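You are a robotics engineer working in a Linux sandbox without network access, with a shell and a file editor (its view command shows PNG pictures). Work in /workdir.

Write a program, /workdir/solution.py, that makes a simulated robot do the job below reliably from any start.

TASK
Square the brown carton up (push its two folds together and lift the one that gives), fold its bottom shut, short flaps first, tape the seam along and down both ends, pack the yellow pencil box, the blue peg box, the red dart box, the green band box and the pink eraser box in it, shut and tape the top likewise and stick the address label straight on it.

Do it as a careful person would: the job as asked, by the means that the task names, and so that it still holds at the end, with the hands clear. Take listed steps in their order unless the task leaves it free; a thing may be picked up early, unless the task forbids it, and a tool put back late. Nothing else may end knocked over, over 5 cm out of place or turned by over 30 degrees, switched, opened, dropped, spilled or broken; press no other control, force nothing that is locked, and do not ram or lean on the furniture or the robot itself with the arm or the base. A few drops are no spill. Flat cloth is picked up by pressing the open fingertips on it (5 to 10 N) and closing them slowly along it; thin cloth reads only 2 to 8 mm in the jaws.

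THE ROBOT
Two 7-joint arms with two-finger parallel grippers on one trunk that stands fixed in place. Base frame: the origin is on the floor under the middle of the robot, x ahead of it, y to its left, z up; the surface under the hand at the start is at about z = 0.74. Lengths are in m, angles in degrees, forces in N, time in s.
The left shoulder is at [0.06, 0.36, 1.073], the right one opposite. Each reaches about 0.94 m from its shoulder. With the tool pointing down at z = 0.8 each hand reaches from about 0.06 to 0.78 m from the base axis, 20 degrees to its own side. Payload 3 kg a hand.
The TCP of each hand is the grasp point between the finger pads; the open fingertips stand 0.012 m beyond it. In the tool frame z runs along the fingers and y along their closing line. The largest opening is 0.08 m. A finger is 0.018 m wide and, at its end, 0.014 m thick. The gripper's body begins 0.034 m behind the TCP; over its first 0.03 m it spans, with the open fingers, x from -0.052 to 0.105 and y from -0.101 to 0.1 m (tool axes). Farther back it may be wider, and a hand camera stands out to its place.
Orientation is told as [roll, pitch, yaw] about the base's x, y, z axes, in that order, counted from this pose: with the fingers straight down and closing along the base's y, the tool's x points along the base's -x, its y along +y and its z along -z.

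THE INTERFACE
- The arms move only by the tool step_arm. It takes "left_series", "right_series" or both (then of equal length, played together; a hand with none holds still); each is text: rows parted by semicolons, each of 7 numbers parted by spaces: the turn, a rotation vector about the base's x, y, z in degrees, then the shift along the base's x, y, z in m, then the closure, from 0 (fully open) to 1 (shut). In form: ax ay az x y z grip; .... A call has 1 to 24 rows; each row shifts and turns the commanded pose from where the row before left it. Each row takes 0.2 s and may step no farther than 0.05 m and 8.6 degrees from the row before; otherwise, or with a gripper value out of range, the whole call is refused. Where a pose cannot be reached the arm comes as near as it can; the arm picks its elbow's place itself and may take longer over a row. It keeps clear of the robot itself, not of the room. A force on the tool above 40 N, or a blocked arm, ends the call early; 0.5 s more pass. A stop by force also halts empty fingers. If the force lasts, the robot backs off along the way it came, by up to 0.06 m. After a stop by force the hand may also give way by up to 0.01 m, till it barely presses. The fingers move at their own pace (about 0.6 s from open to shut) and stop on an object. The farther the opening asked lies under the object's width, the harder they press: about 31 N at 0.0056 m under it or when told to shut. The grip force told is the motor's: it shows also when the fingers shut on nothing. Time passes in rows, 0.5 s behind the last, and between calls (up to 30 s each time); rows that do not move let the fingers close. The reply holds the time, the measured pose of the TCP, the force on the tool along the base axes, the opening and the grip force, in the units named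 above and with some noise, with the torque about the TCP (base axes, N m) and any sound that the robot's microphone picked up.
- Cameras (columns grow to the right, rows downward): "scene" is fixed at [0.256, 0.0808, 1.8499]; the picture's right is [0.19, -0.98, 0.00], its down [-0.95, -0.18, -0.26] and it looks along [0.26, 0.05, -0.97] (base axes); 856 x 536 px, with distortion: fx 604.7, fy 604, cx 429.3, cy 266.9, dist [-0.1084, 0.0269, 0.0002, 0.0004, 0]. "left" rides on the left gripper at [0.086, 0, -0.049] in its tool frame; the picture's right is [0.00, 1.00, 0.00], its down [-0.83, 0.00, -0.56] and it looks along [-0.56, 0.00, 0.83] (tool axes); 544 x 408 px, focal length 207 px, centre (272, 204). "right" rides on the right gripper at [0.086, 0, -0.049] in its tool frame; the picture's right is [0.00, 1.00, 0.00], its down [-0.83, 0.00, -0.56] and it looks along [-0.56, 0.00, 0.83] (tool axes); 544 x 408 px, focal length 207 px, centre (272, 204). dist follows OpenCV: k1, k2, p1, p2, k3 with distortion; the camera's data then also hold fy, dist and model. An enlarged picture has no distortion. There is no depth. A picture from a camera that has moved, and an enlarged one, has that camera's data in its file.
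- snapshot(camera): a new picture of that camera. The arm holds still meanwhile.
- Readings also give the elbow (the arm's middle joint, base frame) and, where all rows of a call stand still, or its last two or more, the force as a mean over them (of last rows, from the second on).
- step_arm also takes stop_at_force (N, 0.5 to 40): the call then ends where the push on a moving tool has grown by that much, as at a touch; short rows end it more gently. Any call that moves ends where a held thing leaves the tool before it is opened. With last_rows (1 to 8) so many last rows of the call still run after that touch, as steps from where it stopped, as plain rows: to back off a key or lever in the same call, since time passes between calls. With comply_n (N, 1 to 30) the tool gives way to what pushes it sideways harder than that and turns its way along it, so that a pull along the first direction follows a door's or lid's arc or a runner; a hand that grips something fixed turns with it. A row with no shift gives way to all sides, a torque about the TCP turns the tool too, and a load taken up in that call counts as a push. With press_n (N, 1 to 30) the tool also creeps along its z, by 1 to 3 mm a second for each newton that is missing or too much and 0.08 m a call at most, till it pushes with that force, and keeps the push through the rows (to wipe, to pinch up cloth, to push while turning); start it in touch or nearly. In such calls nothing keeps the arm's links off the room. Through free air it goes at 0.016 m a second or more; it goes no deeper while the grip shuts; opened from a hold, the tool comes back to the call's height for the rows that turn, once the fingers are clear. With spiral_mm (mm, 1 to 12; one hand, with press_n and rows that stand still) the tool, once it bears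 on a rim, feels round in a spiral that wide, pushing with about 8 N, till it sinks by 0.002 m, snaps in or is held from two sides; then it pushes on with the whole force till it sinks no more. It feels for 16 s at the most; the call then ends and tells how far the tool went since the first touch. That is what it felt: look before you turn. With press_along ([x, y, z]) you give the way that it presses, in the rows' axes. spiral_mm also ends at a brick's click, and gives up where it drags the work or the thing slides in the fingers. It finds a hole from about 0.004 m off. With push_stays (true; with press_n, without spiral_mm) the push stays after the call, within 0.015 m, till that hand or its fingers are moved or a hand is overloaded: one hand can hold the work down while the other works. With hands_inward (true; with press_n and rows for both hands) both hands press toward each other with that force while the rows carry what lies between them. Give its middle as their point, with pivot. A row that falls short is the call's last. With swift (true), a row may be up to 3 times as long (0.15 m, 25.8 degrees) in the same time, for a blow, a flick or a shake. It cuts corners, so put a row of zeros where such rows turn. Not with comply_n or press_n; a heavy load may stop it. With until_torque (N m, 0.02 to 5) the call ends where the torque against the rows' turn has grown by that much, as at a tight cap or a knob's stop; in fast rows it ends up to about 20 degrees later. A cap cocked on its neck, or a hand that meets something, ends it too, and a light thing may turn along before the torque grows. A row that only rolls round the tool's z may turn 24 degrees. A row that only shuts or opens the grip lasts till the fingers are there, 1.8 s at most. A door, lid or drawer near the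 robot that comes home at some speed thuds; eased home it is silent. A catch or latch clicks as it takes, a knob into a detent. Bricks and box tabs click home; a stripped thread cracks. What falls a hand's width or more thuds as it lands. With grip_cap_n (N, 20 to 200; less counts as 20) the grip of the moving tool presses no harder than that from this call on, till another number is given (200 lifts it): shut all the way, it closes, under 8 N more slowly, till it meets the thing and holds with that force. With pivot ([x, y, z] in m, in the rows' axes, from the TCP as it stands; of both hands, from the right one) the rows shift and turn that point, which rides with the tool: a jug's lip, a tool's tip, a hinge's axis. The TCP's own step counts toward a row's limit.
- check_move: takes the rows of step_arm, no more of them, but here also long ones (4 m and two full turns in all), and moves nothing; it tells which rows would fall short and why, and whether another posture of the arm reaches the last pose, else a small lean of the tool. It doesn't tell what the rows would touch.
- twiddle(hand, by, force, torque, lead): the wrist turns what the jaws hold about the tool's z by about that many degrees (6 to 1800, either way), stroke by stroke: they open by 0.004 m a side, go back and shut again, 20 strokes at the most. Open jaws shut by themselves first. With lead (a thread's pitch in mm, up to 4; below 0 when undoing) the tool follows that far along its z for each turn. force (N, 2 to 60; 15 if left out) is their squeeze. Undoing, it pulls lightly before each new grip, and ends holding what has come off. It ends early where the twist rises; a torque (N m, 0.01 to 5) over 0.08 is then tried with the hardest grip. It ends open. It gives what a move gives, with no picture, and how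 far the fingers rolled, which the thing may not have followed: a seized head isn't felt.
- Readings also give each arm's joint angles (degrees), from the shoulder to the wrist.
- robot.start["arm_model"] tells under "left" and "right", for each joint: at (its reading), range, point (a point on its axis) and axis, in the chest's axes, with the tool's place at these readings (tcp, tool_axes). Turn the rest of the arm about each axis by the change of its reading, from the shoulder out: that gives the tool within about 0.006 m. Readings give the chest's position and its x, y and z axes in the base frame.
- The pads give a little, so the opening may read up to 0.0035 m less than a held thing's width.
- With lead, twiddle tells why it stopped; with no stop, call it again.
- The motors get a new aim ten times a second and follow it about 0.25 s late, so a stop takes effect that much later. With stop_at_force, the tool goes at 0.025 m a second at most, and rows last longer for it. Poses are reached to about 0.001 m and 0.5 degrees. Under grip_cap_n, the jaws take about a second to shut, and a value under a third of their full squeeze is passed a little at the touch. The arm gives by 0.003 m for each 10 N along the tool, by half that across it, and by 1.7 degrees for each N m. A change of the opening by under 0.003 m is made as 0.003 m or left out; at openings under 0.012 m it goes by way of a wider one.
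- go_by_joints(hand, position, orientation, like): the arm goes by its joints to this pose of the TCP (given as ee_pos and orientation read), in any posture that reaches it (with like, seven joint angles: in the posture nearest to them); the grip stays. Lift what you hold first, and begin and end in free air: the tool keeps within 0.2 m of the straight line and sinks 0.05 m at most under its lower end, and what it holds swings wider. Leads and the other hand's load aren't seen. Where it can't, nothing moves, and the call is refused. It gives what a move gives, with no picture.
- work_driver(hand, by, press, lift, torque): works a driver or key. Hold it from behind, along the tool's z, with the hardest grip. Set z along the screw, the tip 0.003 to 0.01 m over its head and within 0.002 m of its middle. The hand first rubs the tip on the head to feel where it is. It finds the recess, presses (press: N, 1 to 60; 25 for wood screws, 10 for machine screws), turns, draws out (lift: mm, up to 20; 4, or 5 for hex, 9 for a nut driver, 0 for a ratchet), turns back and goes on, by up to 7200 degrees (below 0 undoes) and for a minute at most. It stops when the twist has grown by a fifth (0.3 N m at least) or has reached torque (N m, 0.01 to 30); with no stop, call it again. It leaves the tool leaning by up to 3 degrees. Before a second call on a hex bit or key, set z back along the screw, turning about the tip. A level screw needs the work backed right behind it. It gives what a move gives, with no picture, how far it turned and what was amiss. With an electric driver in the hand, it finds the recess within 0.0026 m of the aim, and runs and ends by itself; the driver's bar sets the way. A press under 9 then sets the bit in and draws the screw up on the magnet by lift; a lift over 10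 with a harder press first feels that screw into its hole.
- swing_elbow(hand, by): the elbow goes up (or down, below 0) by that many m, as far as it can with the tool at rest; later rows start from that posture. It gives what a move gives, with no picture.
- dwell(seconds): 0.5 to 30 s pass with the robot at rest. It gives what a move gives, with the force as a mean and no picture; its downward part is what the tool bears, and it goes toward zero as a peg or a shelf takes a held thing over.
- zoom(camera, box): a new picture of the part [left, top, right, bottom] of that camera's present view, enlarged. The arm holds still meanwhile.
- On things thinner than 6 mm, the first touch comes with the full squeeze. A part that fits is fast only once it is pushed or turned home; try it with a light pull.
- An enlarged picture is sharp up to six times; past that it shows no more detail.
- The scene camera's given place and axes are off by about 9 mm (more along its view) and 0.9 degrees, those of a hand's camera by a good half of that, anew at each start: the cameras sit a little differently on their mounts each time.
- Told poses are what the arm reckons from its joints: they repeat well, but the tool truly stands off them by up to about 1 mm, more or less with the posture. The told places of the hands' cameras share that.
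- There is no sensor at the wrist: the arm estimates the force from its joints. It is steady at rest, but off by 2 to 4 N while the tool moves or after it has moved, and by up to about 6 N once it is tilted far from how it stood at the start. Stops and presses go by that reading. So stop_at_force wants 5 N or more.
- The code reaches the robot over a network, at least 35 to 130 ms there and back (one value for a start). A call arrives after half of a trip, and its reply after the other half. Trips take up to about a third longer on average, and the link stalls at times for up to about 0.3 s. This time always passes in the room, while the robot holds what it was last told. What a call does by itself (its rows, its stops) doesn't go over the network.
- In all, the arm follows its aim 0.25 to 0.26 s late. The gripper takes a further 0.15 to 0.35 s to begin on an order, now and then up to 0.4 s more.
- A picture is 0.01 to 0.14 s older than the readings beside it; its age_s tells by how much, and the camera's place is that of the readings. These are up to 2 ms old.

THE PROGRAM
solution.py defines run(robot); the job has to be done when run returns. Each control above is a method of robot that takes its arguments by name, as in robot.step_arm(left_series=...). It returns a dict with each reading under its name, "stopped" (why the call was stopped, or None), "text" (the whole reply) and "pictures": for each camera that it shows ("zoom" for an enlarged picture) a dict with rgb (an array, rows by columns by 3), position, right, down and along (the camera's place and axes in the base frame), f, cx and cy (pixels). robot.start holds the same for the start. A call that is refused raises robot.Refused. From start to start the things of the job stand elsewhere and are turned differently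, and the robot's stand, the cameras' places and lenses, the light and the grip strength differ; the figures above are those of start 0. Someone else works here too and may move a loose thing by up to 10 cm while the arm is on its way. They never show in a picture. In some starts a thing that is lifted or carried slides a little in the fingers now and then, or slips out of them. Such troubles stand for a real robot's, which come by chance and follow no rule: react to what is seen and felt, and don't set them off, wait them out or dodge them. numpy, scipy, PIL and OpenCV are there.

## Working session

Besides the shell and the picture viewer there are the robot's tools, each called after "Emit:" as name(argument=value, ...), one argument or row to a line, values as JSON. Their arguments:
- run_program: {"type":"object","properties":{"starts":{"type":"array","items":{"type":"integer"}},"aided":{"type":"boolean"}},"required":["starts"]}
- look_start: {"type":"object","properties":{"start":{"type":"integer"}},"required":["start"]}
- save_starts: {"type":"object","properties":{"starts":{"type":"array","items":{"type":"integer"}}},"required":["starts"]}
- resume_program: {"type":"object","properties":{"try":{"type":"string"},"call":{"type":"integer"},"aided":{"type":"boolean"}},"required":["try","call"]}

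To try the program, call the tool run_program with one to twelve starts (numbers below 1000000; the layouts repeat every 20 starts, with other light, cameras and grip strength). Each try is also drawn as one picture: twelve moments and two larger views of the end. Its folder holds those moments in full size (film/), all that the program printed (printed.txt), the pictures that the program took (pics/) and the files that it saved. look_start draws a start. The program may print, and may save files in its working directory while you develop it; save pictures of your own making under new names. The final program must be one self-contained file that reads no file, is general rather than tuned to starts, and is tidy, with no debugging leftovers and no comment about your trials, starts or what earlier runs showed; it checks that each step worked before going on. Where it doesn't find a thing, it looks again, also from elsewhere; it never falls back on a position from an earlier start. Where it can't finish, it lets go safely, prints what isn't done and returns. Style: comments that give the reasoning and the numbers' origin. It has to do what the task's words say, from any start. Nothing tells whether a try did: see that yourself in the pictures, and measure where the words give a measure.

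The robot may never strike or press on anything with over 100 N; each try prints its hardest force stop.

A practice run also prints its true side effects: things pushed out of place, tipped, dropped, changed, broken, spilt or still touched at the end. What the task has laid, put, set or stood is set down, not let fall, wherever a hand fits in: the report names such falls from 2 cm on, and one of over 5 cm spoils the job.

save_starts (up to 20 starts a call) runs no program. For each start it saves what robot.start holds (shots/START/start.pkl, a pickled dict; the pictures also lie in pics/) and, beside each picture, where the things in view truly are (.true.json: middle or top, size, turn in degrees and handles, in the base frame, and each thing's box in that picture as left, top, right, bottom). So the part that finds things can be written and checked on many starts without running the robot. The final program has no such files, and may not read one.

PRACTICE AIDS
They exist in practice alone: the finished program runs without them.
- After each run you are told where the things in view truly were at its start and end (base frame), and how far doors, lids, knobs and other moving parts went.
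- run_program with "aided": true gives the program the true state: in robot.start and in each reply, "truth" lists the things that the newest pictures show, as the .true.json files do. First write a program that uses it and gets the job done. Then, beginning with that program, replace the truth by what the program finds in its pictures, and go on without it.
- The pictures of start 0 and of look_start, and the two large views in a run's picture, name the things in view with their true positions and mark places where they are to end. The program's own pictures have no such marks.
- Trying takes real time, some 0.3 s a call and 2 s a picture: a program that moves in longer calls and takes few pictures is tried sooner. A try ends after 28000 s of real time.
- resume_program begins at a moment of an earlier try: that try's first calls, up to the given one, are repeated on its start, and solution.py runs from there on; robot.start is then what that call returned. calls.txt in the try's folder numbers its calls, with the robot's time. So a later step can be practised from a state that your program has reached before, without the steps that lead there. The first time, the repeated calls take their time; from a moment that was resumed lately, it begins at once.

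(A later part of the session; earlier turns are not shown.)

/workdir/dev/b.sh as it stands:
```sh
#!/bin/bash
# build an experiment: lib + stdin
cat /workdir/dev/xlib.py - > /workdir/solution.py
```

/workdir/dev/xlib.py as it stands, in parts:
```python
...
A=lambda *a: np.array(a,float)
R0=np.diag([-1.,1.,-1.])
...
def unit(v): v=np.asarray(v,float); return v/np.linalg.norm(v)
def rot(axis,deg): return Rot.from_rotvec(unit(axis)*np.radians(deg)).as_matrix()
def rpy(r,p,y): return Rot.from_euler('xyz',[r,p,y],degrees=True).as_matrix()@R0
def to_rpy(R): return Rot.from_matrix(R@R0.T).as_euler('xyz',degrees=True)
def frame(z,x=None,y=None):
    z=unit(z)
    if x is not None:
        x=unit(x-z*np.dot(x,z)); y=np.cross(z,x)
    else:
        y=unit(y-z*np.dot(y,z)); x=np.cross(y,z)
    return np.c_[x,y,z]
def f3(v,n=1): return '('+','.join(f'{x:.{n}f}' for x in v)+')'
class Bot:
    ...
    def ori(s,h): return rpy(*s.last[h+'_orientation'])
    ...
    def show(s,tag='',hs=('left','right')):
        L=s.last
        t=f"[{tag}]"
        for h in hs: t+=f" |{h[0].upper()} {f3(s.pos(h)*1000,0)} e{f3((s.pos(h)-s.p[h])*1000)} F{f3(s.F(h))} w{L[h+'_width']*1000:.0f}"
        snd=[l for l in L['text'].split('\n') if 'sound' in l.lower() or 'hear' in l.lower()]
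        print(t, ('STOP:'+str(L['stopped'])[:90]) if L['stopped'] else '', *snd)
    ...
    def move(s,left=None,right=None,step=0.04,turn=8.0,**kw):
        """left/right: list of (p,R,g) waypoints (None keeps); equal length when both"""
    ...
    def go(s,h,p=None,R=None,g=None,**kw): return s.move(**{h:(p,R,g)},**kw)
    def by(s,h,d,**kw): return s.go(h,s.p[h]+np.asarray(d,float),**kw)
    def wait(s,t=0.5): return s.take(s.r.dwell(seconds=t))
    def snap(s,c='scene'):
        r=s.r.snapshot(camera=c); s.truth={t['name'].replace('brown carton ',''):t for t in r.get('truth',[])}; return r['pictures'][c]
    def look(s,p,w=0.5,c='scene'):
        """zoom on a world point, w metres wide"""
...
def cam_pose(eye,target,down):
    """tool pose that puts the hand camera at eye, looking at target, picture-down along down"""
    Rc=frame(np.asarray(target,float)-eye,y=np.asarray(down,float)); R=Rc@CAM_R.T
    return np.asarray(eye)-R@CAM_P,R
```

View /workdir/start0/pics/000_scene.png

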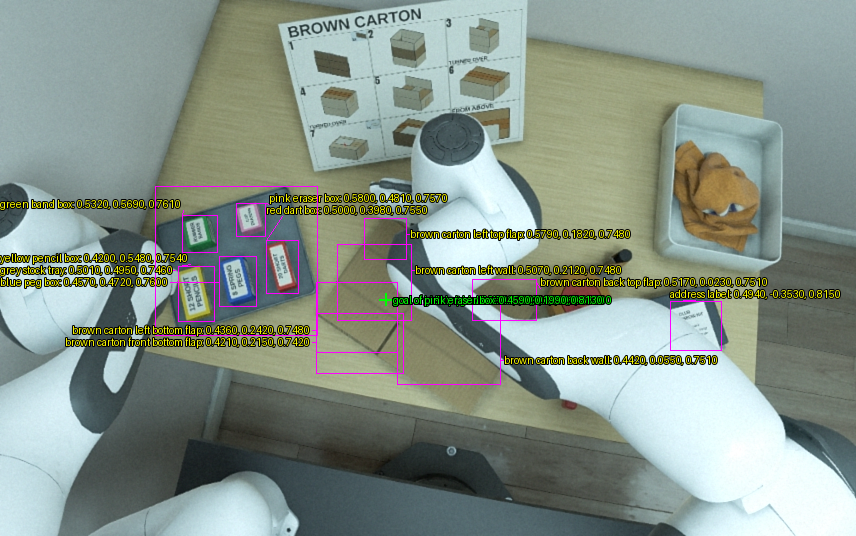

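```bash
cd /workdir; ls pics runs/002_start2/pics runs/014_start8 | head -80; python3 - <<'E'
import json
d=json.load(open('shots/8/pics/000_scene.true.json'))
for t in d['things']: print(t)
print({k:v for k,v in d.items() if k!='things'})
E
```

```text
pics:
m.png
m0.png
m12.png
m16.png
m4.png
m8.png
r.png

runs/002_start2/pics:
000_left.json
000_left.png
000_right.json
000_right.png
000_scene.json
000_scene.png
002_scene.json
002_scene.png
003_zoom.json
003_zoom.png
004_zoom.json
004_zoom.png
005_zoom.json
005_zoom.png
006_zoom.json
006_zoom.png
007_zoom.json
007_zoom.png
008_zoom.json
008_zoom.png
009_zoom.json
009_zoom.png
011_right.json
011_right.png

runs/014_start8:
calls.txt
film
film.png
pics
printed.txt
solution.py
{'name': 'brown carton', 'centre': [0.478, 0.02, 0.742], 'size': [0.2, 0.091, 0.004], 'yaw': -90.0, 'tilt': 0, 'foot_top_z': [0.74, 0.743]}
{'name': 'yellow pencil box', 'centre': [0.41, 0.441, 0.754], 'size': [0.094, 0.046, 0.02], 'yaw': 4.0, 'tilt': 0, 'foot_top_z': [0.744, 0.764], 'box': [235, 265, 263, 308]}
{'name': 'brown carton inside', 'top': [0.438, 0.02, 0.813], 'size': [0.188, 0.128], 'yaw': -90.0}
{'name': 'blue peg box', 'centre': [0.413, 0.356, 0.76], 'size': [0.08, 0.044, 0.032], 'yaw': 4.0, 'tilt': 0, 'foot_top_z': [0.744, 0.776], 'box': [272, 270, 299, 310]}
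{'name': 'red dart box', 'centre': [0.422, 0.272, 0.755], 'size': [0.09, 0.034, 0.022], 'yaw': 4.0, 'tilt': 0, 'foot_top_z': [0.744, 0.766], 'box': [311, 271, 334, 313]}
{'name': 'green band box', 'centre': [0.521, 0.415, 0.761], 'size': [0.054, 0.046, 0.034], 'yaw': 4.0, 'tilt': 0, 'foot_top_z': [0.744, 0.778], 'box': [258, 229, 284, 256]}
{'name': 'pink eraser box', 'centre': [0.528, 0.315, 0.757], 'size': [0.05, 0.04, 0.026], 'yaw': 4.0, 'tilt': 0, 'foot_top_z': [0.744, 0.77], 'box': [303, 234, 325, 258]}
{'name': 'address label', 'centre': [0.522, -0.485, 0.815], 'size': [0.076, 0.114, 0.0], 'yaw': -90.0, 'tilt': 0, 'foot_top_z': [0.814, 0.816], 'box': [652, 264, 687, 319]}
{'name': 'brown carton back top flap', 'centre': [0.559, -0.12, 0.751], 'handles': [[0.587, -0.12, 0.751]], 'moves': 'turns', 'axis': [0.0, 1.0, 0.0], 'pivot': [0.524, -0.12, 0.751], 'now': 0.0, 'shut_open': [90.0, 0.0], 'box': [458, 262, 471, 271]}
{'name': 'brown carton front top flap', 'centre': [0.559, 0.02, 0.742], 'handles': [[0.587, 0.02, 0.742]], 'moves': 'turns', 'axis': [0.0, -1.0, 0.0], 'pivot': [0.524, 0.02, 0.742], 'now': 0.0, 'shut_open': [90.0, 0.0], 'box': [404, 234, 459, 270]}
{'name': 'brown carton left top flap', 'centre': [0.555, 0.05, 0.748], 'handles': [[0.583, 0.05, 0.748]], 'moves': 'turns', 'axis': [0.0, 1.0, -0.03], 'pivot': [0.52, 0.05, 0.748], 'now': 0.0, 'shut_open': [90.0, 0.0], 'box': [398, 234, 458, 271]}
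{'name': 'brown carton back wall', 'centre': [0.478, -0.12, 0.751], 'moves': 'turns', 'axis': [-1.0, 0.0, 0.0], 'pivot': [0.478, -0.22, 0.749], 'now': 178.0, 'shut_open': [90.0, 0.0], 'box': [451, 269, 542, 322]}
{'name': 'brown carton left wall', 'centre': [0.478, 0.05, 0.748], 'moves': 'turns', 'axis': [-1.0, 0.0, 0.0], 'pivot': [0.478, -0.02, 0.749], 'now': 2.0, 'shut_open': [90.0, 0.0], 'box': [390, 263, 457, 306]}
{'name': 'carton leaflet', 'centre': [0.788, -0.055, 0.873], 'size': [0.42, 0.193, 0.265], 'yaw': -90.0, 'tilt': 0, 'foot_top_z': [0.74, 1.005], 'box': [394, 77, 600, 219]}
{'name': 'brown carton back bottom flap', 'centre': [0.397, -0.12, 0.751], 'handles': [[0.369, -0.152, 0.751]], 'moves': 'turns', 'axis': [0.0, -1.0, 0.0], 'pivot': [0.432, -0.12, 0.751], 'now': 0.0, 'shut_open': [90.0, 0.0], 'box': [448, 308, 539, 352]}
{'name': 'brown carton front bottom flap', 'centre': [0.397, 0.02, 0.742], 'handles': [[0.369, 0.052, 0.742]], 'moves': 'turns', 'axis': [0.0, 1.0, 0.0], 'pivot': [0.432, 0.02, 0.742], 'now': 0.0, 'shut_open': [90.0, 0.0], 'box': [386, 309, 472, 343]}
{'time_s': 0.0}
```

```bash
cd /workdir; python3 dev/mont.py 002 3 620; ls runs/003_start8/pics runs/004_start8/pics
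```

```text
/workdir/runs/002_start2 9 (1860, 1395)
runs/003_start8/pics:
000_left.json
000_left.png
000_right.json
000_right.png
000_scene.json
000_scene.png
003_zoom.json
003_zoom.png
007_zoom.json
007_zoom.png
011_zoom.json
011_zoom.png
012_zoom.json
012_zoom.png
016_right.json
016_right.png

runs/004_start8/pics:
000_left.json
000_left.png
000_right.json
000_right.png
000_scene.json
000_scene.png
003_zoom.json
003_zoom.png
007_zoom.json
007_zoom.png
011_zoom.json
011_zoom.png
013_zoom.json
013_zoom.png
015_zoom.json
015_zoom.png
018_zoom.json
018_zoom.png
```

View /workdir/pics/m.png

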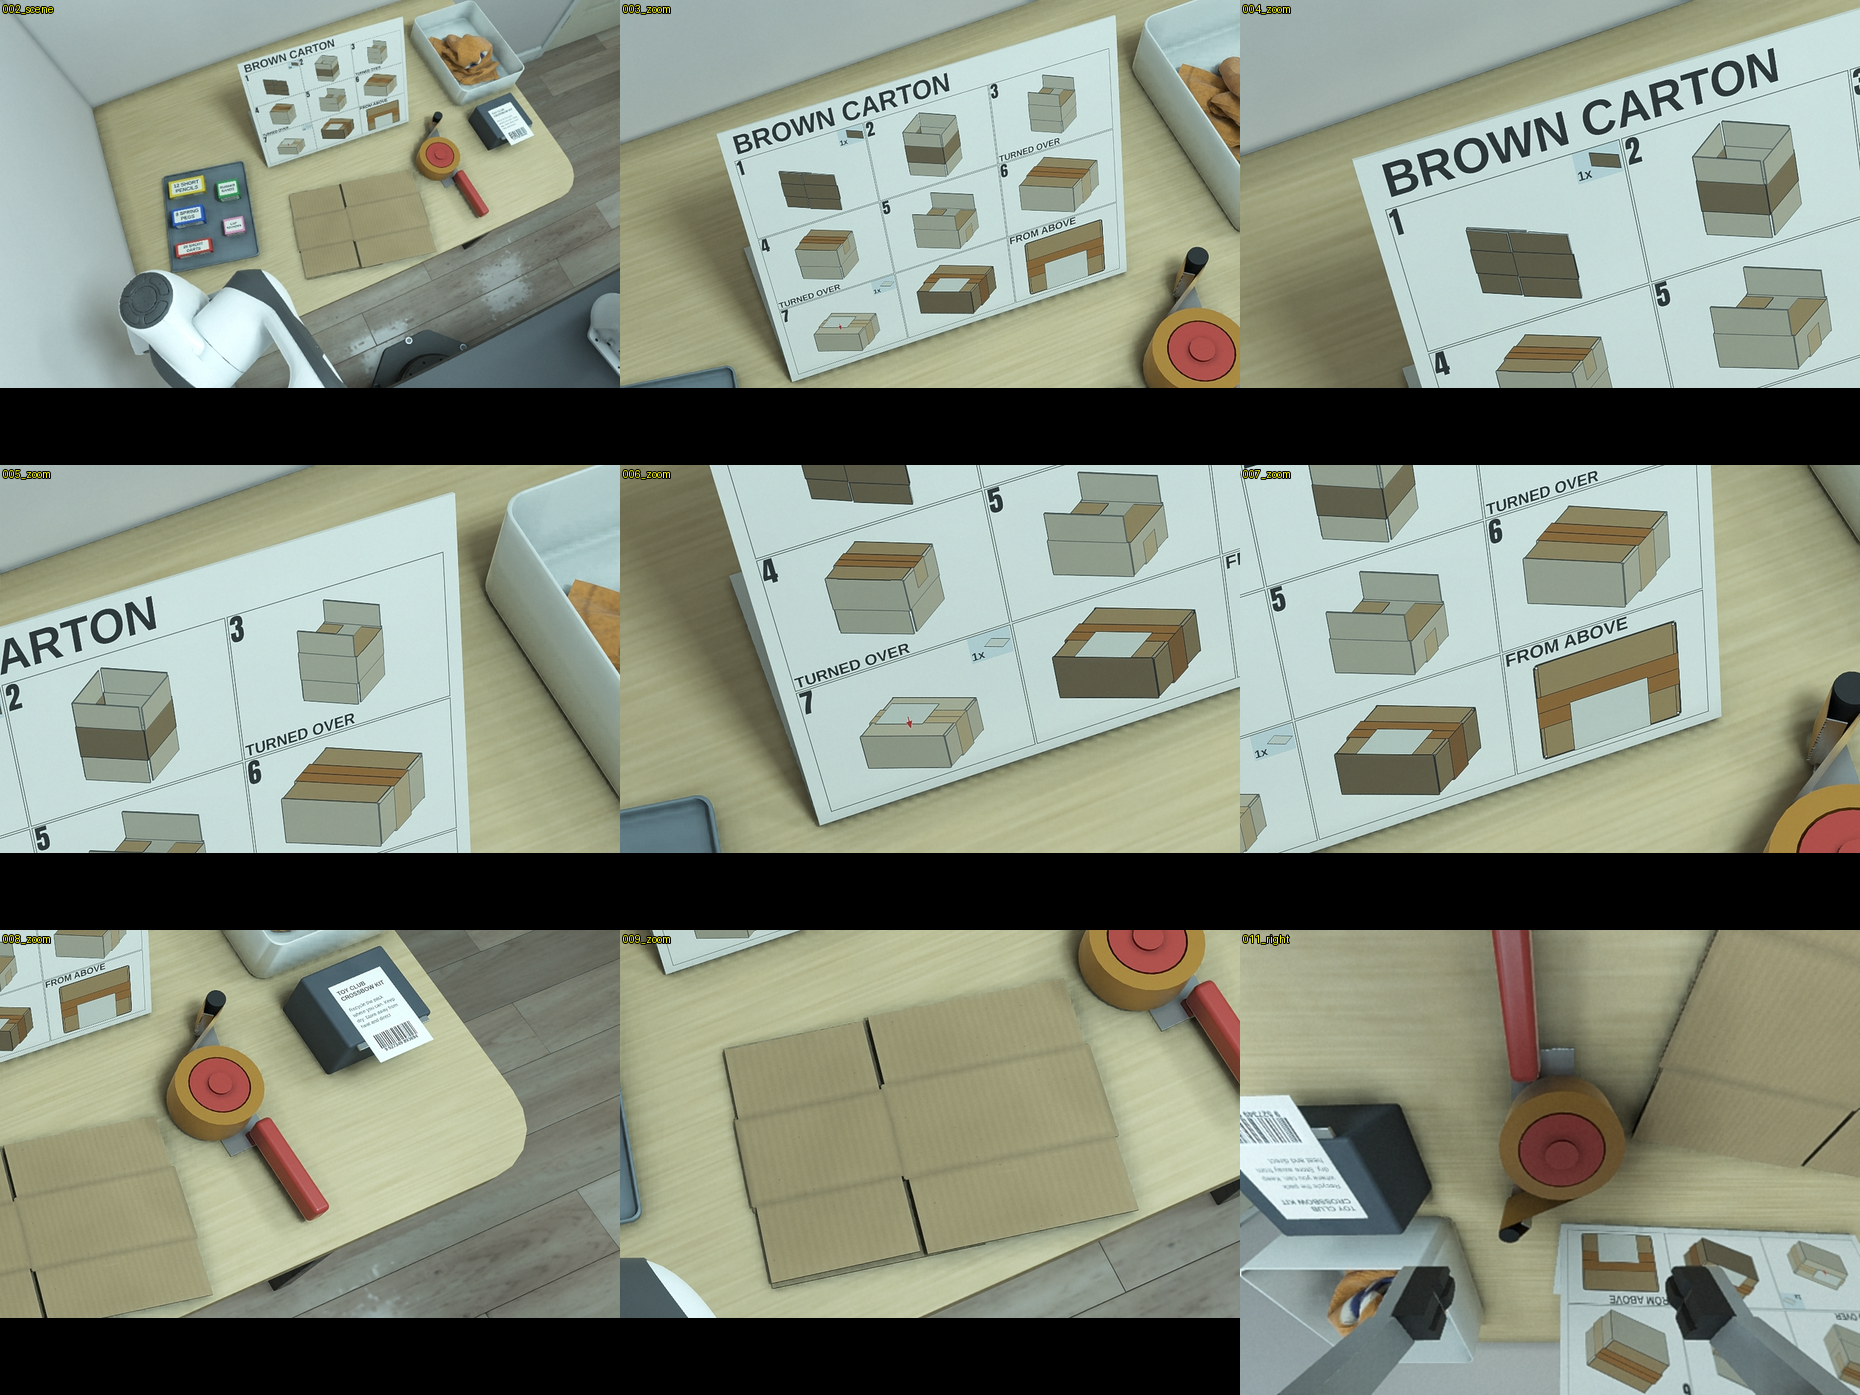

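```bash
cd /workdir; dev/b.sh <<'E'
def run(robot):
    b=Bot(robot); C=A(.478,-.06,.86); t=.0035; x=.478
    R0_=rpy(0,0,-90)
    b.move(left=(A(x,.14,.85),R0_,.3),right=(A(x,-.234,.87),R0_,.3))
    def st(th,ps,pre,m=-.08,tl=10,tr=0,dz=0):
        th,ps=np.radians([th,ps]); o=t*max(np.sin(ps),np.sin(th-ps))
        L=A(x,m+.2*np.cos(ps)+o-pre,.7441+.2*np.sin(ps)+dz); R=A(x,m-.14*np.cos(th-ps)-o+pre,.7372+.14*np.sin(th-ps)+dz)
        Q=rot(X,-tl)@R0_; P=rot(X,tr)@R0_
        return (L-Q@A(-.009,0,.012),Q),(R-P@A(.009,0,.012),P)
    def to(*a,**k):
        l,r=st(*a,**k); b.move(left=l,right=r,step=.015); b.show(a)
    def dia(th,**k):
        return st(th,th/2,0,m=-.08,tl=max(10,th/2-25),tr=max(0,th/2-15),dz=.002,**k)
    to(2,0,-.005,dz=.012); to(2,0,-.005); to(2,0,.01); to(10,8,.01); to(16,14,.002); to(24,16,.001,dz=.002); to(32,18,0,dz=.002)
    cur=32
    def goto(th):
        nonlocal cur
        ls,rs=zip(*[dia(a) for a in np.linspace(cur,th,int(abs(th-cur)/4)+2)[1:]]); b.move(left=list(ls),right=list(rs),step=.015); cur=th
        b.look(C,.6); T=b.truth; w=[T[k]['now'] for k in('left wall','right wall') if k in T]+[180-T[k]['now'] for k in('back wall',) if k in T]
        b.show(f'{th} is {w[:1]}')
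    for th in(90,120,140,155,130,115,100,90,80,70): goto(th)
E
```

```text
(no output)
```

Emit:
run_program(
  starts=[8],
  aided=true,
)

```text
start 8: the program ran to its end; ended at 28 s after 28 calls; force stops 0; side effects: none; picture: runs/015_start8/film.png
truly, at the start (base frame, m): brown carton middle [0.478, 0.02, 0.742], turned -90.0 degrees; yellow pencil box middle [0.41, 0.441, 0.754], turned 4.0 degrees; brown carton inside top [0.438, 0.02, 0.813], turned -90.0 degrees; blue peg box middle [0.413, 0.356, 0.76], turned 4.0 degrees; red dart box middle [0.422, 0.272, 0.755], turned 4.0 degrees; green band box middle [0.521, 0.415, 0.761], turned 4.0 degrees; pink eraser box middle [0.528, 0.315, 0.757], turned 4.0 degrees; address label middle [0.522, -0.485, 0.815], turned -90.0 degrees; brown carton back top flap middle [0.559, -0.12, 0.751], turned to 0.0 degrees (shut 90.0, open 0.0); brown carton front top flap middle [0.559, 0.02, 0.742], turned to 0.0 degrees (shut 90.0, open 0.0); brown carton left top flap middle [0.555, 0.05, 0.748], turned to 0.0 degrees (shut 90.0, open 0.0); brown carton back wall middle [0.478, -0.12, 0.751], turned to 178.0 degrees (shut 90.0, open 0.0); brown carton left wall middle [0.478, 0.05, 0.748], turned to 2.0 degrees (shut 90.0, open 0.0); carton leaflet middle [0.788, -0.055, 0.873], turned -90.0 degrees; brown carton back bottom flap middle [0.397, -0.12, 0.751], turned to 0.0 degrees (shut 90.0, open 0.0); brown carton front bottom flap middle [0.397, 0.02, 0.742], turned to 0.0 degrees (shut 90.0, open 0.0)
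truly, at the end (base frame, m): brown carton middle [0.48, 0.008, 0.842], turned -91.0 degrees; yellow pencil box middle [0.41, 0.441, 0.754], turned 4.0 degrees; blue peg box middle [0.413, 0.356, 0.76], turned 4.0 degrees; red dart box middle [0.422, 0.272, 0.755], turned 4.0 degrees; green band box middle [0.521, 0.415, 0.761], turned 4.0 degrees; pink eraser box middle [0.528, 0.315, 0.757], turned 4.0 degrees; address label middle [0.522, -0.485, 0.815], turned -90.0 degrees; brown carton back wall middle [0.479, -0.135, 0.843], turned to 99.8 degrees (shut 90.0, open 0.0); brown carton back bottom flap middle [0.398, -0.134, 0.843], turned to 0.0 degrees (shut 90.0, open 0.0); brown carton back top flap middle [0.56, -0.136, 0.843], turned to 0.0 degrees (shut 90.0, open 0.0); brown carton front bottom flap middle [0.399, 0.009, 0.842], turned to 0.0 degrees (shut 90.0, open 0.0); brown carton front top flap middle [0.562, 0.008, 0.842], turned to 0.0 degrees (shut 90.0, open 0.0); red tape gun middle [0.504, -0.324, 0.769], turned 0.0 degrees; brown carton right wall middle [0.48, -0.081, 0.742], turned to 80.2 degrees (shut 90.0, open 0.0); brown carton left wall middle [0.48, -0.046, 0.943], turned to 80.2 degrees (shut 90.0, open 0.0); brown carton right bottom flap middle [0.402, -0.08, 0.742], turned to 0.0 degrees (shut 90.0, open 0.0)
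truly, parts that move: brown carton back top flap turns from 90 (shut) to 0 (open) degrees: 0 at the start, 0 to 0 on the way, 0 at the end; brown carton front top flap turns from 90 (shut) to 0 (open) degrees: 0 at the start, 0 to 0 on the way, 0 at the end; brown carton left top flap turns from 90 (shut) to 0 (open) degrees: 0 at the start, 0 to 0 on the way, 0 at the end; brown carton back wall turns from 90 (shut) to 0 (open) degrees: 178 at the start, 45 to 178 on the way, 99.8 at the end; brown carton left wall turns from 90 (shut) to 0 (open) degrees: 2 at the start, 2 to 135 on the way, 80.2 at the end; brown carton back bottom flap turns from 90 (shut) to 0 (open) degrees: 0 at the start, 0 to 0 on the way, 0 at the end; brown carton front bottom flap turns from 90 (shut) to 0 (open) degrees: 0 at the start, 0 to 0 on the way, 0 at the end; brown carton left bottom flap turns from 90 (shut) to 0 (open) degrees: 0 at the start, 0 to 0 on the way, 0 at the end
[(2, 0, -0.005)] |L (478,136,766) e(-0.2,-0.5,0.1) F(1.4,0.6,0.4) w56 |R (478,-234,766) e(0.1,0.3,0.4) F(-2.5,1.3,3.0) w56 
[(2, 0, -0.005)] |L (478,136,754) e(-0.4,-0.6,-0.6) F(1.3,1.0,0.0) w56 |R (478,-234,754) e(-0.4,0.2,0.0) F(-1.7,0.6,0.7) w56 
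[(2, 0, 0.01)] |L (479,130,754) e(0.8,9.2,-0.7) F(-0.3,24.8,0.9) w56 |R (478,-228,753) e(-0.3,-9.4,-0.9) F(-1.1,-25.2,3.1) w56 
[(10, 8, 0.01)] |L (479,128,783) e(1.1,8.6,0.4) F(2.3,23.5,0.0) w56 |R (477,-228,753) e(-0.6,-9.1,-1.3) F(-1.0,-23.7,0.5) w56 
[(16, 14, 0.002)] |L (478,126,802) e(0.1,1.7,-0.4) F(1.0,6.2,-0.1) w56 |R (478,-230,753) e(-0.1,-1.8,-1.5) F(-1.6,-5.1,0.0) w56 
[(24, 16, 0.001)] |L (479,126,811) e(0.6,2.3,-0.3) F(2.4,7.7,-1.6) w56 |R (477,-230,769) e(-0.6,-2.7,-2.1) F(-0.3,-5.2,-1.7) w56 
[(32, 18, 0)] |L (478,126,818) e(0.2,3.8,-0.1) F(1.3,10.3,0.2) w56 |R (478,-230,783) e(0.0,-4.0,-1.9) F(0.0,-9.0,-1.9) w56 
[90 is [88.0]] |L (477,76,896) e(-0.7,-0.4,0.2) F(1.3,2.4,-0.5) w56 |R (478,-195,844) e(0.2,0.5,0.2) F(-0.4,-0.5,-1.8) w56 
[120 is [115.7]] |L (478,37,924) e(-0.2,-0.6,0.5) F(1.8,2.1,0.1) w56 |R (479,-168,863) e(0.6,-0.5,0.7) F(0.8,-0.3,1.3) w56 
[140 is [135.0]] |L (478,7,937) e(0.5,0.8,1.1) F(0.5,4.4,1.0) w56 |R (478,-148,871) e(0.3,-1.3,0.6) F(1.0,-2.1,1.6) w56 
[155 is [135.0]] |L (480,-11,943) e(2.4,6.9,1.9) F(1.5,17.8,5.5) w56 |R (479,-136,872) e(0.9,-7.5,-1.2) F(0.6,-16.7,-8.0) w56 
[130 is [100.1]] |L (478,22,931) e(0.0,-0.3,0.2) F(1.3,2.0,-0.1) w56 |R (478,-158,867) e(0.5,-0.9,0.2) F(0.6,1.7,-0.3) w56 
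[115 is [80.2]] |L (478,44,920) e(-0.2,-0.6,-0.5) F(1.5,-0.1,-0.3) w56 |R (479,-173,860) e(0.7,0.0,-0.0) F(0.3,1.6,1.5) w56 
[100 is [80.2]] |L (478,64,906) e(0.1,-0.4,0.1) F(1.5,-1.7,0.1) w56 |R (478,-188,851) e(0.2,-0.7,-0.2) F(-0.3,1.1,3.3) w56 
[90 is [80.2]] |L (478,76,896) e(0.0,-0.8,0.2) F(1.4,-0.1,0.2) w56 |R (478,-196,844) e(-0.5,-0.2,0.1) F(-1.2,1.5,0.9) w56 
[80 is [80.2]] |L (478,87,884) e(-0.5,-0.3,-0.1) F(0.9,0.0,0.8) w56 |R (479,-203,836) e(0.6,-0.5,0.1) F(-0.9,1.9,1.5) w56 
[70 is [80.2]] |L (477,96,871) e(-0.7,-0.7,-0.3) F(0.9,0.3,0.6) w56 |R (478,-209,828) e(0.2,0.2,0.1) F(-1.5,0.6,-0.1) w56
```

```bash
cd /workdir
python3 - <<'E'
import pickle,numpy as np
np.set_printoptions(precision=4,suppress=True,linewidth=200)
for s in (0,8):
  d=pickle.load(open(f'shots/{s}/start.pkl','rb'))
  if s==0: print([k for k in d])
  m=d['arm_model']
  for h in ('left','right')[:2 if s==0 else 1]:
    print(h,{k:(v if k!='joints' else '') for k,v in m[h].items()})
    if s==0:
      for j in m[h]['joints']: print('  ',j)
  print({k:v for k,v in m.items() if k not in('left','right')})
  print(d['chest position'] if 'chest position' in d else '')
for s in range(20):
  d=pickle.load(open(f'shots/{s}/start.pkl','rb')); print(s,d.get('chest position'),d['left_joint angles'],d['right_joint angles'])
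E
```

```text
['stopped', 'text', 'time', 'left_ee_pos', 'left_orientation', 'left_ft_force', 'left_moment', 'left_width', 'left_gripper_force', 'left_joint angles', 'left_elbow', 'right_ee_pos', 'right_orientation', 'right_ft_force', 'right_moment', 'right_width', 'right_gripper_force', 'right_joint angles', 'right_elbow', 'chest position', 'chest axes', 'pictures', 'arm_model']
left {'at': [-33.38, -25.38, 2.93, 154.86, 1.73, 50.57, -31.71], 'range': [[-164.0, 164.0], [-99.0, 99.0], [-164.0, 164.0], [6.0, 174.0], [-164.0, 164.0], [-33.0, 179.0], [-209.0, 119.0]], 'point': [[0.06, 0.36, 0.0], [0.06, 0.36, 0.0], [-0.0531, 0.2855, 0.2855], [0.0114, 0.3229, 0.3208], [0.3091, 0.5045, 0.1402], [0.3091, 0.5045, 0.1402], [0.3839, 0.5508, 0.0332]], 'axis': [[0.0, 0.0, -1.0], [-0.5502, 0.8351, 0.0], [0.358, 0.2358, -0.9035], [-0.5109, 0.8594, 0.0219], [-0.6561, -0.4063, 0.636], [-0.5275, 0.8496, -0.0014], [0.0001, 0.0018, 1.0]], 'slides': [False, False, False, False, False, False, False], 'tcp': [0.3839, 0.5506, -0.0668], 'tool_axes': [[-1.0, -0.0021, 0.0001], [-0.0021, 1.0, -0.0018], [-0.0001, -0.0018, -1.0]]}Traceback (most recent call last):
  File "<stdin>", line 10, in <module>
KeyError: 'joints'
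```

```bash
cd /workdir; python3 dev/mont.py 015 4 480 film; python3 -c "import mujoco" ; python3 -c "import matplotlib; print(matplotlib.__version__)"; which gcc cc g++; python3 -c "import numba"; python3 --version
```

```text
/workdir/runs/015_start8 12 (1920, 900)
Python 3.13.15Traceback (most recent call last):
  File "<string>", line 1, in <module>
    import matplotlib; print(matplotlib.__version__)
    ^^^^^^^^^^^^^^^^^
ModuleNotFoundError: No module named 'matplotlib'
which: no gcc in (/usr/local/sbin:/usr/local/bin:/usr/sbin:/usr/bin:/sbin:/bin)
which: no cc in (/usr/local/sbin:/usr/local/bin:/usr/sbin:/usr/bin:/sbin:/bin)
which: no g++ in (/usr/local/sbin:/usr/local/bin:/usr/sbin:/usr/bin:/sbin:/bin)
Traceback (most recent call last):
  File "<string>", line 1, in <module>
    import numba
ModuleNotFoundError: No module named 'numba'
```

View /workdir/pics/m.png

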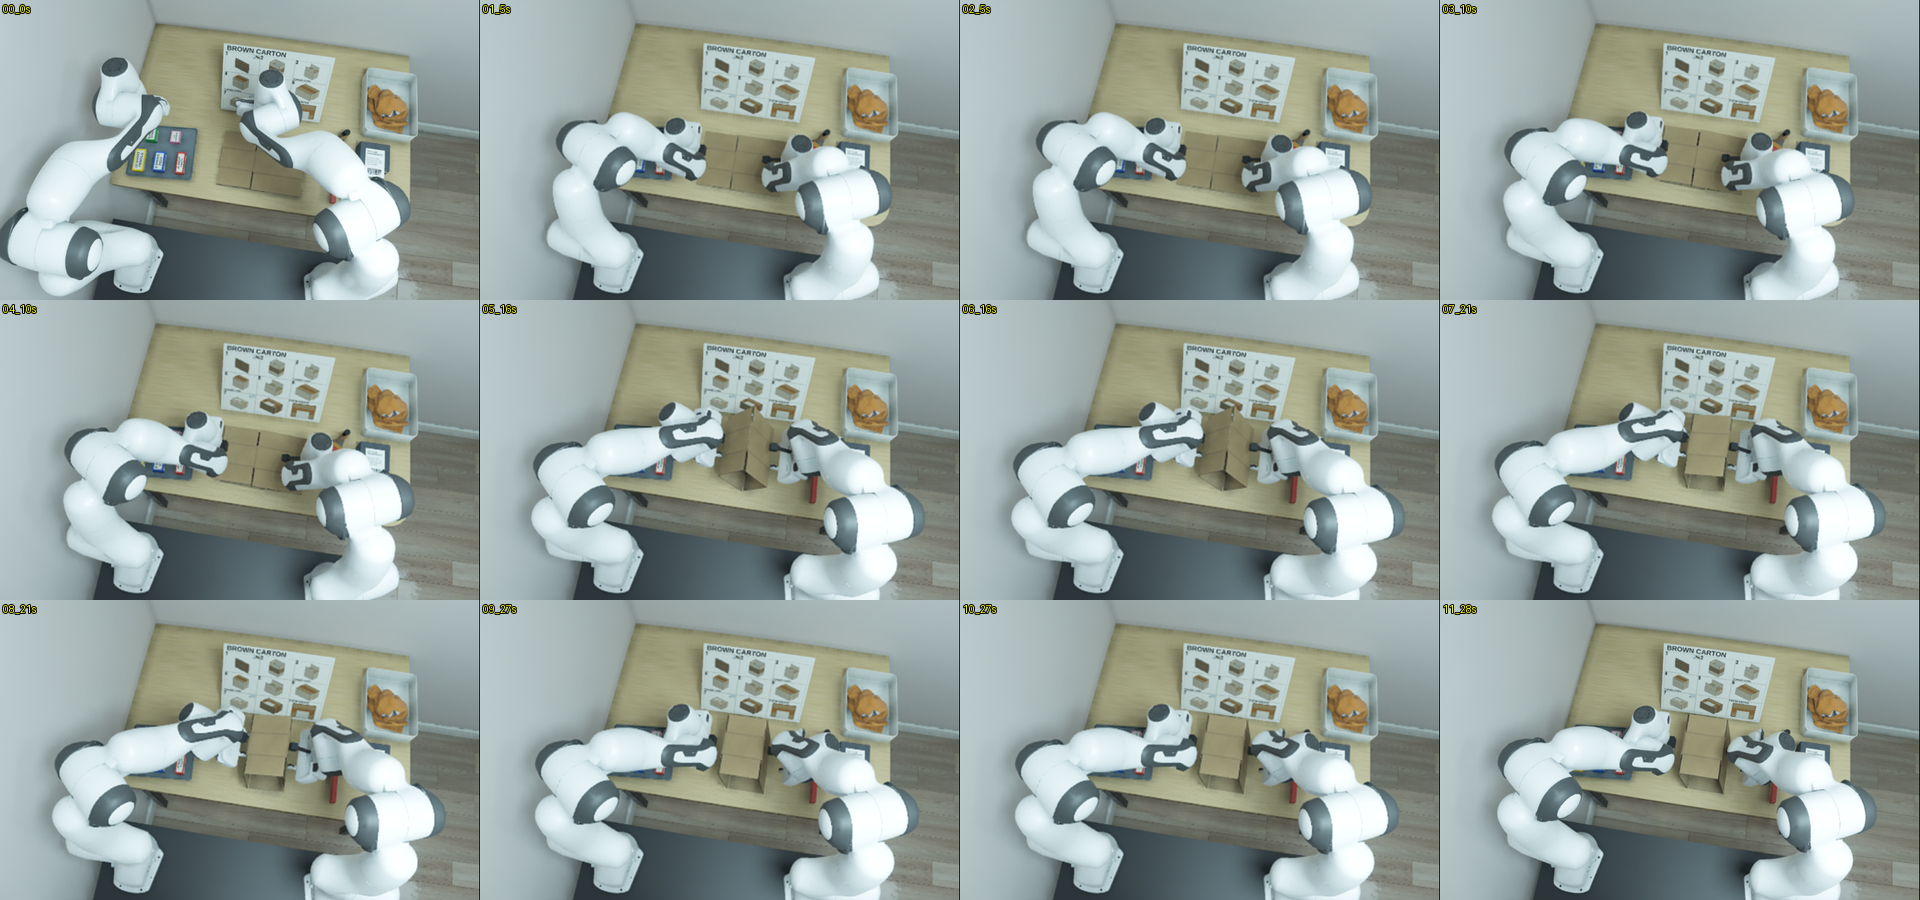

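```bash
cd /workdir; cat > dev/kin.py <<'E'
import pickle,numpy as np,sys
sys.path.insert(0,'/workdir/dev')
from xlib import *
class Arm:
    def __init__(s,m,chest=A(0,0,1.073)):
        s.at=np.array(m['at']); s.lo,s.hi=np.array(m['range']).T; s.pt=np.array(m['point'])+chest; s.ax=np.array([unit(a) for a in m['axis']])
        s.tcp=np.array(m['tcp'])+chest; s.R=np.array(m['tool_axes']).T
        u,_,v=np.linalg.svd(s.R); s.R=u@v
    def fk(s,q):
        Q=Rot.from_rotvec(s.ax*np.radians(q-s.at)[:,None]).as_matrix()
        R=np.eye(3); t=np.zeros(3); P=[];W=[]
        for i in range(7):
            P.append(R@s.pt[i]+t); W.append(R@s.ax[i]); t=t+R@(s.pt[i]-Q[i]@s.pt[i]); R=R@Q[i]
        return R@s.tcp+t,R@s.R,np.array(P),np.array(W)
    def ik(s,p,R,q,n=60,pull=None,k=0.0):
        q=np.array(q,float)
        for it in range(n):
            a,Q,P,W=s.fk(q); e=np.r_[p-a,.3*Rot.from_matrix(R@Q.T).as_rotvec()]
            J=np.r_[np.cross(W,a-P).T,.3*W.T]
            free=np.ones(7)
            for _ in range(3):
                Jf=J*free; Ji=Jf.T@np.linalg.inv(Jf@Jf.T+1e-4*np.eye(6)); d=Ji@e
                if pull is not None and it<n-8: d=d+(np.diag(free)-Ji@Jf)@np.radians(pull-q)*k
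                d=np.degrees(d); d*=min(1,15/max(np.abs(d).max(),1e-9))
                hit=((q+d>s.hi)|(q+d<s.lo))&(free>0)
                if not hit.any(): break
                free[hit]=0
            q=np.clip(q+d,s.lo,s.hi)
            if pull is None and np.linalg.norm(e)<1e-5: break
        return q,np.linalg.norm(e)
    def margin(s,q): return np.minimum(q-s.lo,s.hi-q).min()
st=pickle.load(open('/workdir/shots/8/start.pkl','rb'))
ARM={h:Arm(st['arm_model'][h]) for h in('left','right')}
Q0={h:np.array(st[h+'_joint angles']) for h in ARM}
def family(h,p,R,n=60,seed=0):
    a=ARM[h]; rng=np.random.default_rng(seed); out=[]
    for i in range(n):
        q,e=a.ik(p,R,rng.uniform(a.lo,a.hi))
        if e<1e-4 and all(np.abs(q-o).max()>20 for o in out): out.append(q)
    return sorted(out,key=lambda q:-a.margin(q))
def path(h,poses,q,quiet=False,every=1):
    a=ARM[h]; Q=[]
    for i,(p,R) in enumerate(poses):
        q,e=a.ik(p,R,q); Q.append(q)
        if not quiet and i%every==0: P=a.fk(q)[2]; print(f3(p,3),f3(q,0),f'm{a.margin(q):.0f} e{e*1000:.1f} elbow{f3(P[3],2)} wrist{f3(P[5],2)}')
    return np.array(Q)
E
python3 - <<'E'
import sys; sys.path.insert(0,'dev')
from kin import *
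for s in range(20):
  d=pickle.load(open(f'shots/{s}/start.pkl','rb')); print(s,d.get('chest position'),d['left_joint angles'],d['right_joint angles']) if s<6 else 0
print(ARM['right'].lo,ARM['right'].hi)
def gun(al,roller,cam=1,ug=-.19,beta=0):
    s=-X; u=-(s*np.cos(np.radians(al))+Z*np.sin(np.radians(al))); w=-Y; v=np.cross(w,u)
    R=frame(-w*np.cos(np.radians(beta))+u*np.sin(np.radians(beta)),x=-u*cam)
    return roller+ug*u+.034*v,R
for cam in(1,-1):
  print('cam',cam, 'pick', to_rpy(frame(-Z,x=-X*cam)))
  P=[gun(al,A(x,-.05,z),cam) for al,x,z in[(100,.56,.85),(100,.56,.91),(90,.5,.91),(60,.42,.91),(30,.34,.91),(30,.34,.85),(30,.34,.79),(60,.34,.79)]]
  for q in family('right',*P[2])[:3]:
    print('--'); path('right',P,q,every=2)
E
```

```text
0 [-0.0002, -0.0001, 1.073] [-33.4, -25.4, 2.9, 154.9, 1.7, 50.6, -31.7] [41.0, 28.1, 3.0, 92.1, -1.6, 59.9, 44.3]
1 [0.0, 0.0001, 1.0729] [-2.0, -10.5, -1.1, 133.5, -0.3, 57.0, -3.0] [35.0, -13.5, 6.0, 136.7, 1.7, 56.8, 40.0]
2 [-0.0001, 0.0, 1.073] [-24.6, -21.9, 1.3, 150.0, 0.6, 51.9, -23.8] [41.9, -2.6, 6.6, 123.8, 0.3, 58.8, 48.3]
3 [-0.0001, -0.0003, 1.073] [-20.6, -28.7, 1.6, 151.9, 0.9, 56.7, -19.6] [44.9, -1.9, 4.7, 121.2, 0.3, 60.7, 49.3]
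4 [0.0001, -0.0, 1.073] [-21.2, -32.8, 2.3, 151.5, 1.1, 61.2, -20.0] [34.7, 18.1, 4.1, 103.6, -1.5, 58.4, 39.4]
5 [-0.0, -0.0, 1.0729] [0.9, -21.8, -1.2, 143.6, -0.6, 58.3, 0.2] [27.9, -2.4, 7.3, 128.9, 0.3, 53.5, 34.9]
[-164.  -99. -164.    6. -164.  -33. -209.] [164.  99. 164. 174. 164. 179. 119.]
cam 1 pick [0. 0. 0.]
--
(0.626,-0.050,1.031) (-38,39,58,115,78,58,52) m59 e0.0 elbow(0.29,-0.45,1.29) wrist(0.57,-0.26,1.10)
(0.534,-0.050,1.100) (-60,13,77,132,93,69,42) m42 e0.0 elbow(0.18,-0.40,1.38) wrist(0.48,-0.26,1.17)
(0.192,-0.050,1.034) (102,-81,-78,174,139,10,-96) m0 e0.0 elbow(0.20,-0.65,1.14) wrist(0.24,-0.26,1.11)
(0.192,-0.050,0.914) (108,-85,-113,170,112,12,-102) m4 e0.0 elbow(0.23,-0.64,1.07) wrist(0.25,-0.26,0.98)
--
(0.626,-0.050,1.031) (138,-43,-117,115,74,54,53) m26 e0.0 elbow(0.29,-0.47,1.28) wrist(0.57,-0.26,1.10)
(0.534,-0.050,1.100) (115,-24,-95,132,88,60,42) m42 e0.0 elbow(0.19,-0.45,1.36) wrist(0.48,-0.26,1.17)
(0.192,-0.050,1.034) (103,-83,-81,173,142,8,-102) m1 e0.0 elbow(0.21,-0.65,1.13) wrist(0.25,-0.26,1.10)
(0.192,-0.050,0.914) (108,-85,-113,170,112,12,-103) m4 e0.0 elbow(0.23,-0.64,1.07) wrist(0.25,-0.26,0.98)
--
(0.626,-0.050,1.031) (13,24,-1,115,99,83,51) m59 e0.0 elbow(0.26,-0.32,1.33) wrist(0.57,-0.26,1.10)
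(0.534,-0.050,1.100) (14,3,-0,133,100,80,43) m41 e0.0 elbow(0.16,-0.34,1.38) wrist(0.47,-0.26,1.16)
(0.192,-0.050,1.034) (102,-81,-78,174,139,10,-95) m0 e0.0 elbow(0.20,-0.65,1.14) wrist(0.24,-0.26,1.11)
(0.192,-0.050,0.914) (108,-85,-113,170,111,12,-102) m4 e0.0 elbow(0.23,-0.64,1.07) wrist(0.25,-0.26,0.98)
cam -1 pick [  0.   0. 180.]
--
(0.626,-0.050,1.031) (142,-39,-122,115,78,58,-128) m22 e0.0 elbow(0.29,-0.45,1.29) wrist(0.57,-0.26,1.10)
(0.534,-0.050,1.100) (120,-14,-103,132,93,69,-138) m42 e0.0 elbow(0.18,-0.40,1.38) wrist(0.48,-0.26,1.17)
(0.192,-0.050,1.034) (162,20,-126,166,118,93,-209) m0 e115.3 elbow(0.02,-0.28,1.39) wrist(0.27,-0.21,1.09)
(0.192,-0.050,0.914) (162,12,-117,166,124,78,-209) m0 e122.5 elbow(0.05,-0.28,1.39) wrist(0.25,-0.18,1.06)
--
(0.626,-0.050,1.031) (-12,26,26,115,92,74,-130) m59 e0.0 elbow(0.27,-0.37,1.32) wrist(0.57,-0.26,1.10)
(0.534,-0.050,1.100) (-15,4,29,133,99,79,-137) m41 e0.0 elbow(0.16,-0.34,1.38) wrist(0.47,-0.26,1.16)
(0.192,-0.050,1.034) (44,-35,3,174,123,60,-202) m0 e70.1 elbow(-0.03,-0.44,1.38) wrist(0.19,-0.21,1.14)
(0.192,-0.050,0.914) (-50,-48,108,174,154,122,-202) m0 e63.1 elbow(-0.04,-0.12,1.27) wrist(0.21,-0.23,0.99)
--
(0.626,-0.050,1.031) (17,24,-6,115,100,84,-129) m59 e0.0 elbow(0.26,-0.31,1.33) wrist(0.57,-0.26,1.10)
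(0.534,-0.050,1.100) (19,3,-5,133,100,81,-137) m41 e0.0 elbow(0.16,-0.33,1.38) wrist(0.47,-0.26,1.16)
(0.192,-0.050,1.034) (55,-36,-8,174,121,55,-206) m0 e67.9 elbow(0.00,-0.46,1.38) wrist(0.20,-0.21,1.15)
(0.192,-0.050,0.914) (-54,-46,113,174,156,123,-206) m0 e57.1 elbow(-0.03,-0.11,1.27) wrist(0.20,-0.23,0.97)
```

```bash
cd /workdir; cat >> dev/xlib.py <<'E'
def gunpose(al,roller,s=-X,ug=-.195,dw=0.):
    u=-(s*np.cos(np.radians(al))+Z*np.sin(np.radians(al))); w=np.cross(Z,s); v=np.cross(w,u)
    return np.asarray(roller)+ug*u+.034*v+dw*w,frame(-w,x=-u)
def mom(b,h): return f3(b.last[h+'_moment'],2)
E
dev/b.sh <<'E'
def run(robot):
    b=Bot(robot); h='right'
    b.move(right=(A(.447,-.342,.87),R0,.3),left=cam_pose(A(.45,.17,.95),A(.5,-.1,.85),-Z) if 0 else (A(.45,.25,.98),rpy(0,0,-90),0))
    b.go(h,A(.447,-.342,.767),step=.015); b.go(h,g=1); b.wait(); b.show('grip'); print(b.last['right_gripper_force'])
    b.by(h,A(0,0,.04),step=.01); b.wait(); b.show('lift',[h]); print(mom(b,h)); b.look(A(.52,-.33,.8),.45); print(b.truth.get('red tape gun'))
    b.go(h,A(.447,-.25,1.0)); b.wait(); b.look(A(.52,-.25,1.0),.45); print(b.truth.get('red tape gun'))
    p,R=gunpose(80,A(.54,-.02,.83))
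    b.go(h,p,R); b.wait(); b.show('up',[h]); print(mom(b,h),b.last['right_joint angles'],to_rpy(b.ori(h)),to_rpy(R))
    pl,Rl=cam_pose(A(.52,.16,.92),A(.54,-.02,.88),-Z)
    print(pl,to_rpy(Rl))
    b.go('left',pl,Rl); b.show('cam'); b.snap('left'); print(b.truth.get('red tape gun'))
    b.look(A(.54,-.02,.84),.14,'left')
    b.look(A(.52,-.02,.9),.5)
E
```

```text
(no output)
```

```bash
cd /workdir; python3 - <<'E'
import sys; sys.path.insert(0,'dev')
from kin import *
for e,t in [((.52,.16,.92),(.54,-.02,.88)),((.52,.2,.98),(.54,-.02,.86))]:
  p,R=cam_pose(A(*e),A(*t),-Z); print(p,to_rpy(R),R[:,2],R[:,0]); path('left',[(p,R)],ARM['left'].ik(A(.45,.25,.98),rpy(0,0,-90),Q0['left'])[0])
  p,R=cam_pose(A(*e),A(*t),Z); print(p,to_rpy(R),R[:,2],R[:,0]); path('left',[(p,R)],ARM['left'].ik(A(.45,.25,.98),rpy(0,0,90),Q0['left'])[0])
E
```

```text
[0.5285 0.0831 0.8583] [180.      68.2258 -83.6598] [ 0.1026 -0.923   0.371 ] [-0.041   0.3687  0.9287]
(0.529,0.083,0.858) (-55,96,56,122,-117,-26,-176) m3 e123.8 elbow(0.29,0.57,0.99) wrist(0.46,0.27,0.80)
[0.5306 0.0644 0.9433] [ -0.     -43.3166 -83.6598] [ 0.0758 -0.6818 -0.7276] [-0.0803  0.7231 -0.686 ]
(0.531,0.064,0.943) (137,-23,-108,137,51,19,-106) m27 e0.0 elbow(0.22,0.40,1.35) wrist(0.43,0.18,1.11)
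[0.5252 0.1429 0.8993] [180.      84.2827 -84.8056] [ 0.0901 -0.9909  0.0996] [-0.009   0.0992  0.995 ]
(0.525,0.143,0.899) (115,-98,-114,120,-157,-20,-135) m1 e77.3 elbow(0.26,0.61,1.00) wrist(0.51,0.34,0.86)
[0.529  0.1015 0.9758] [  0.     -27.2598 -84.8056] [ 0.0415 -0.4561 -0.8889] [-0.0805  0.8853 -0.458 ]
(0.529,0.102,0.976) (33,1,-8,136,42,36,-93) m38 e0.0 elbow(0.14,0.32,1.39) wrist(0.43,0.18,1.16)
```

```bash
cd /workdir; sed -i 's/cam_pose(A(.52,.16,.92),A(.54,-.02,.88),-Z)/cam_pose(A(.53,.2,.93),A(.54,-.02,.85),Z)/' solution.py; grep -n "cam_pose(A(.53" solution.py
```

```text
116:    pl,Rl=cam_pose(A(.53,.2,.93),A(.54,-.02,.85),Z)
```

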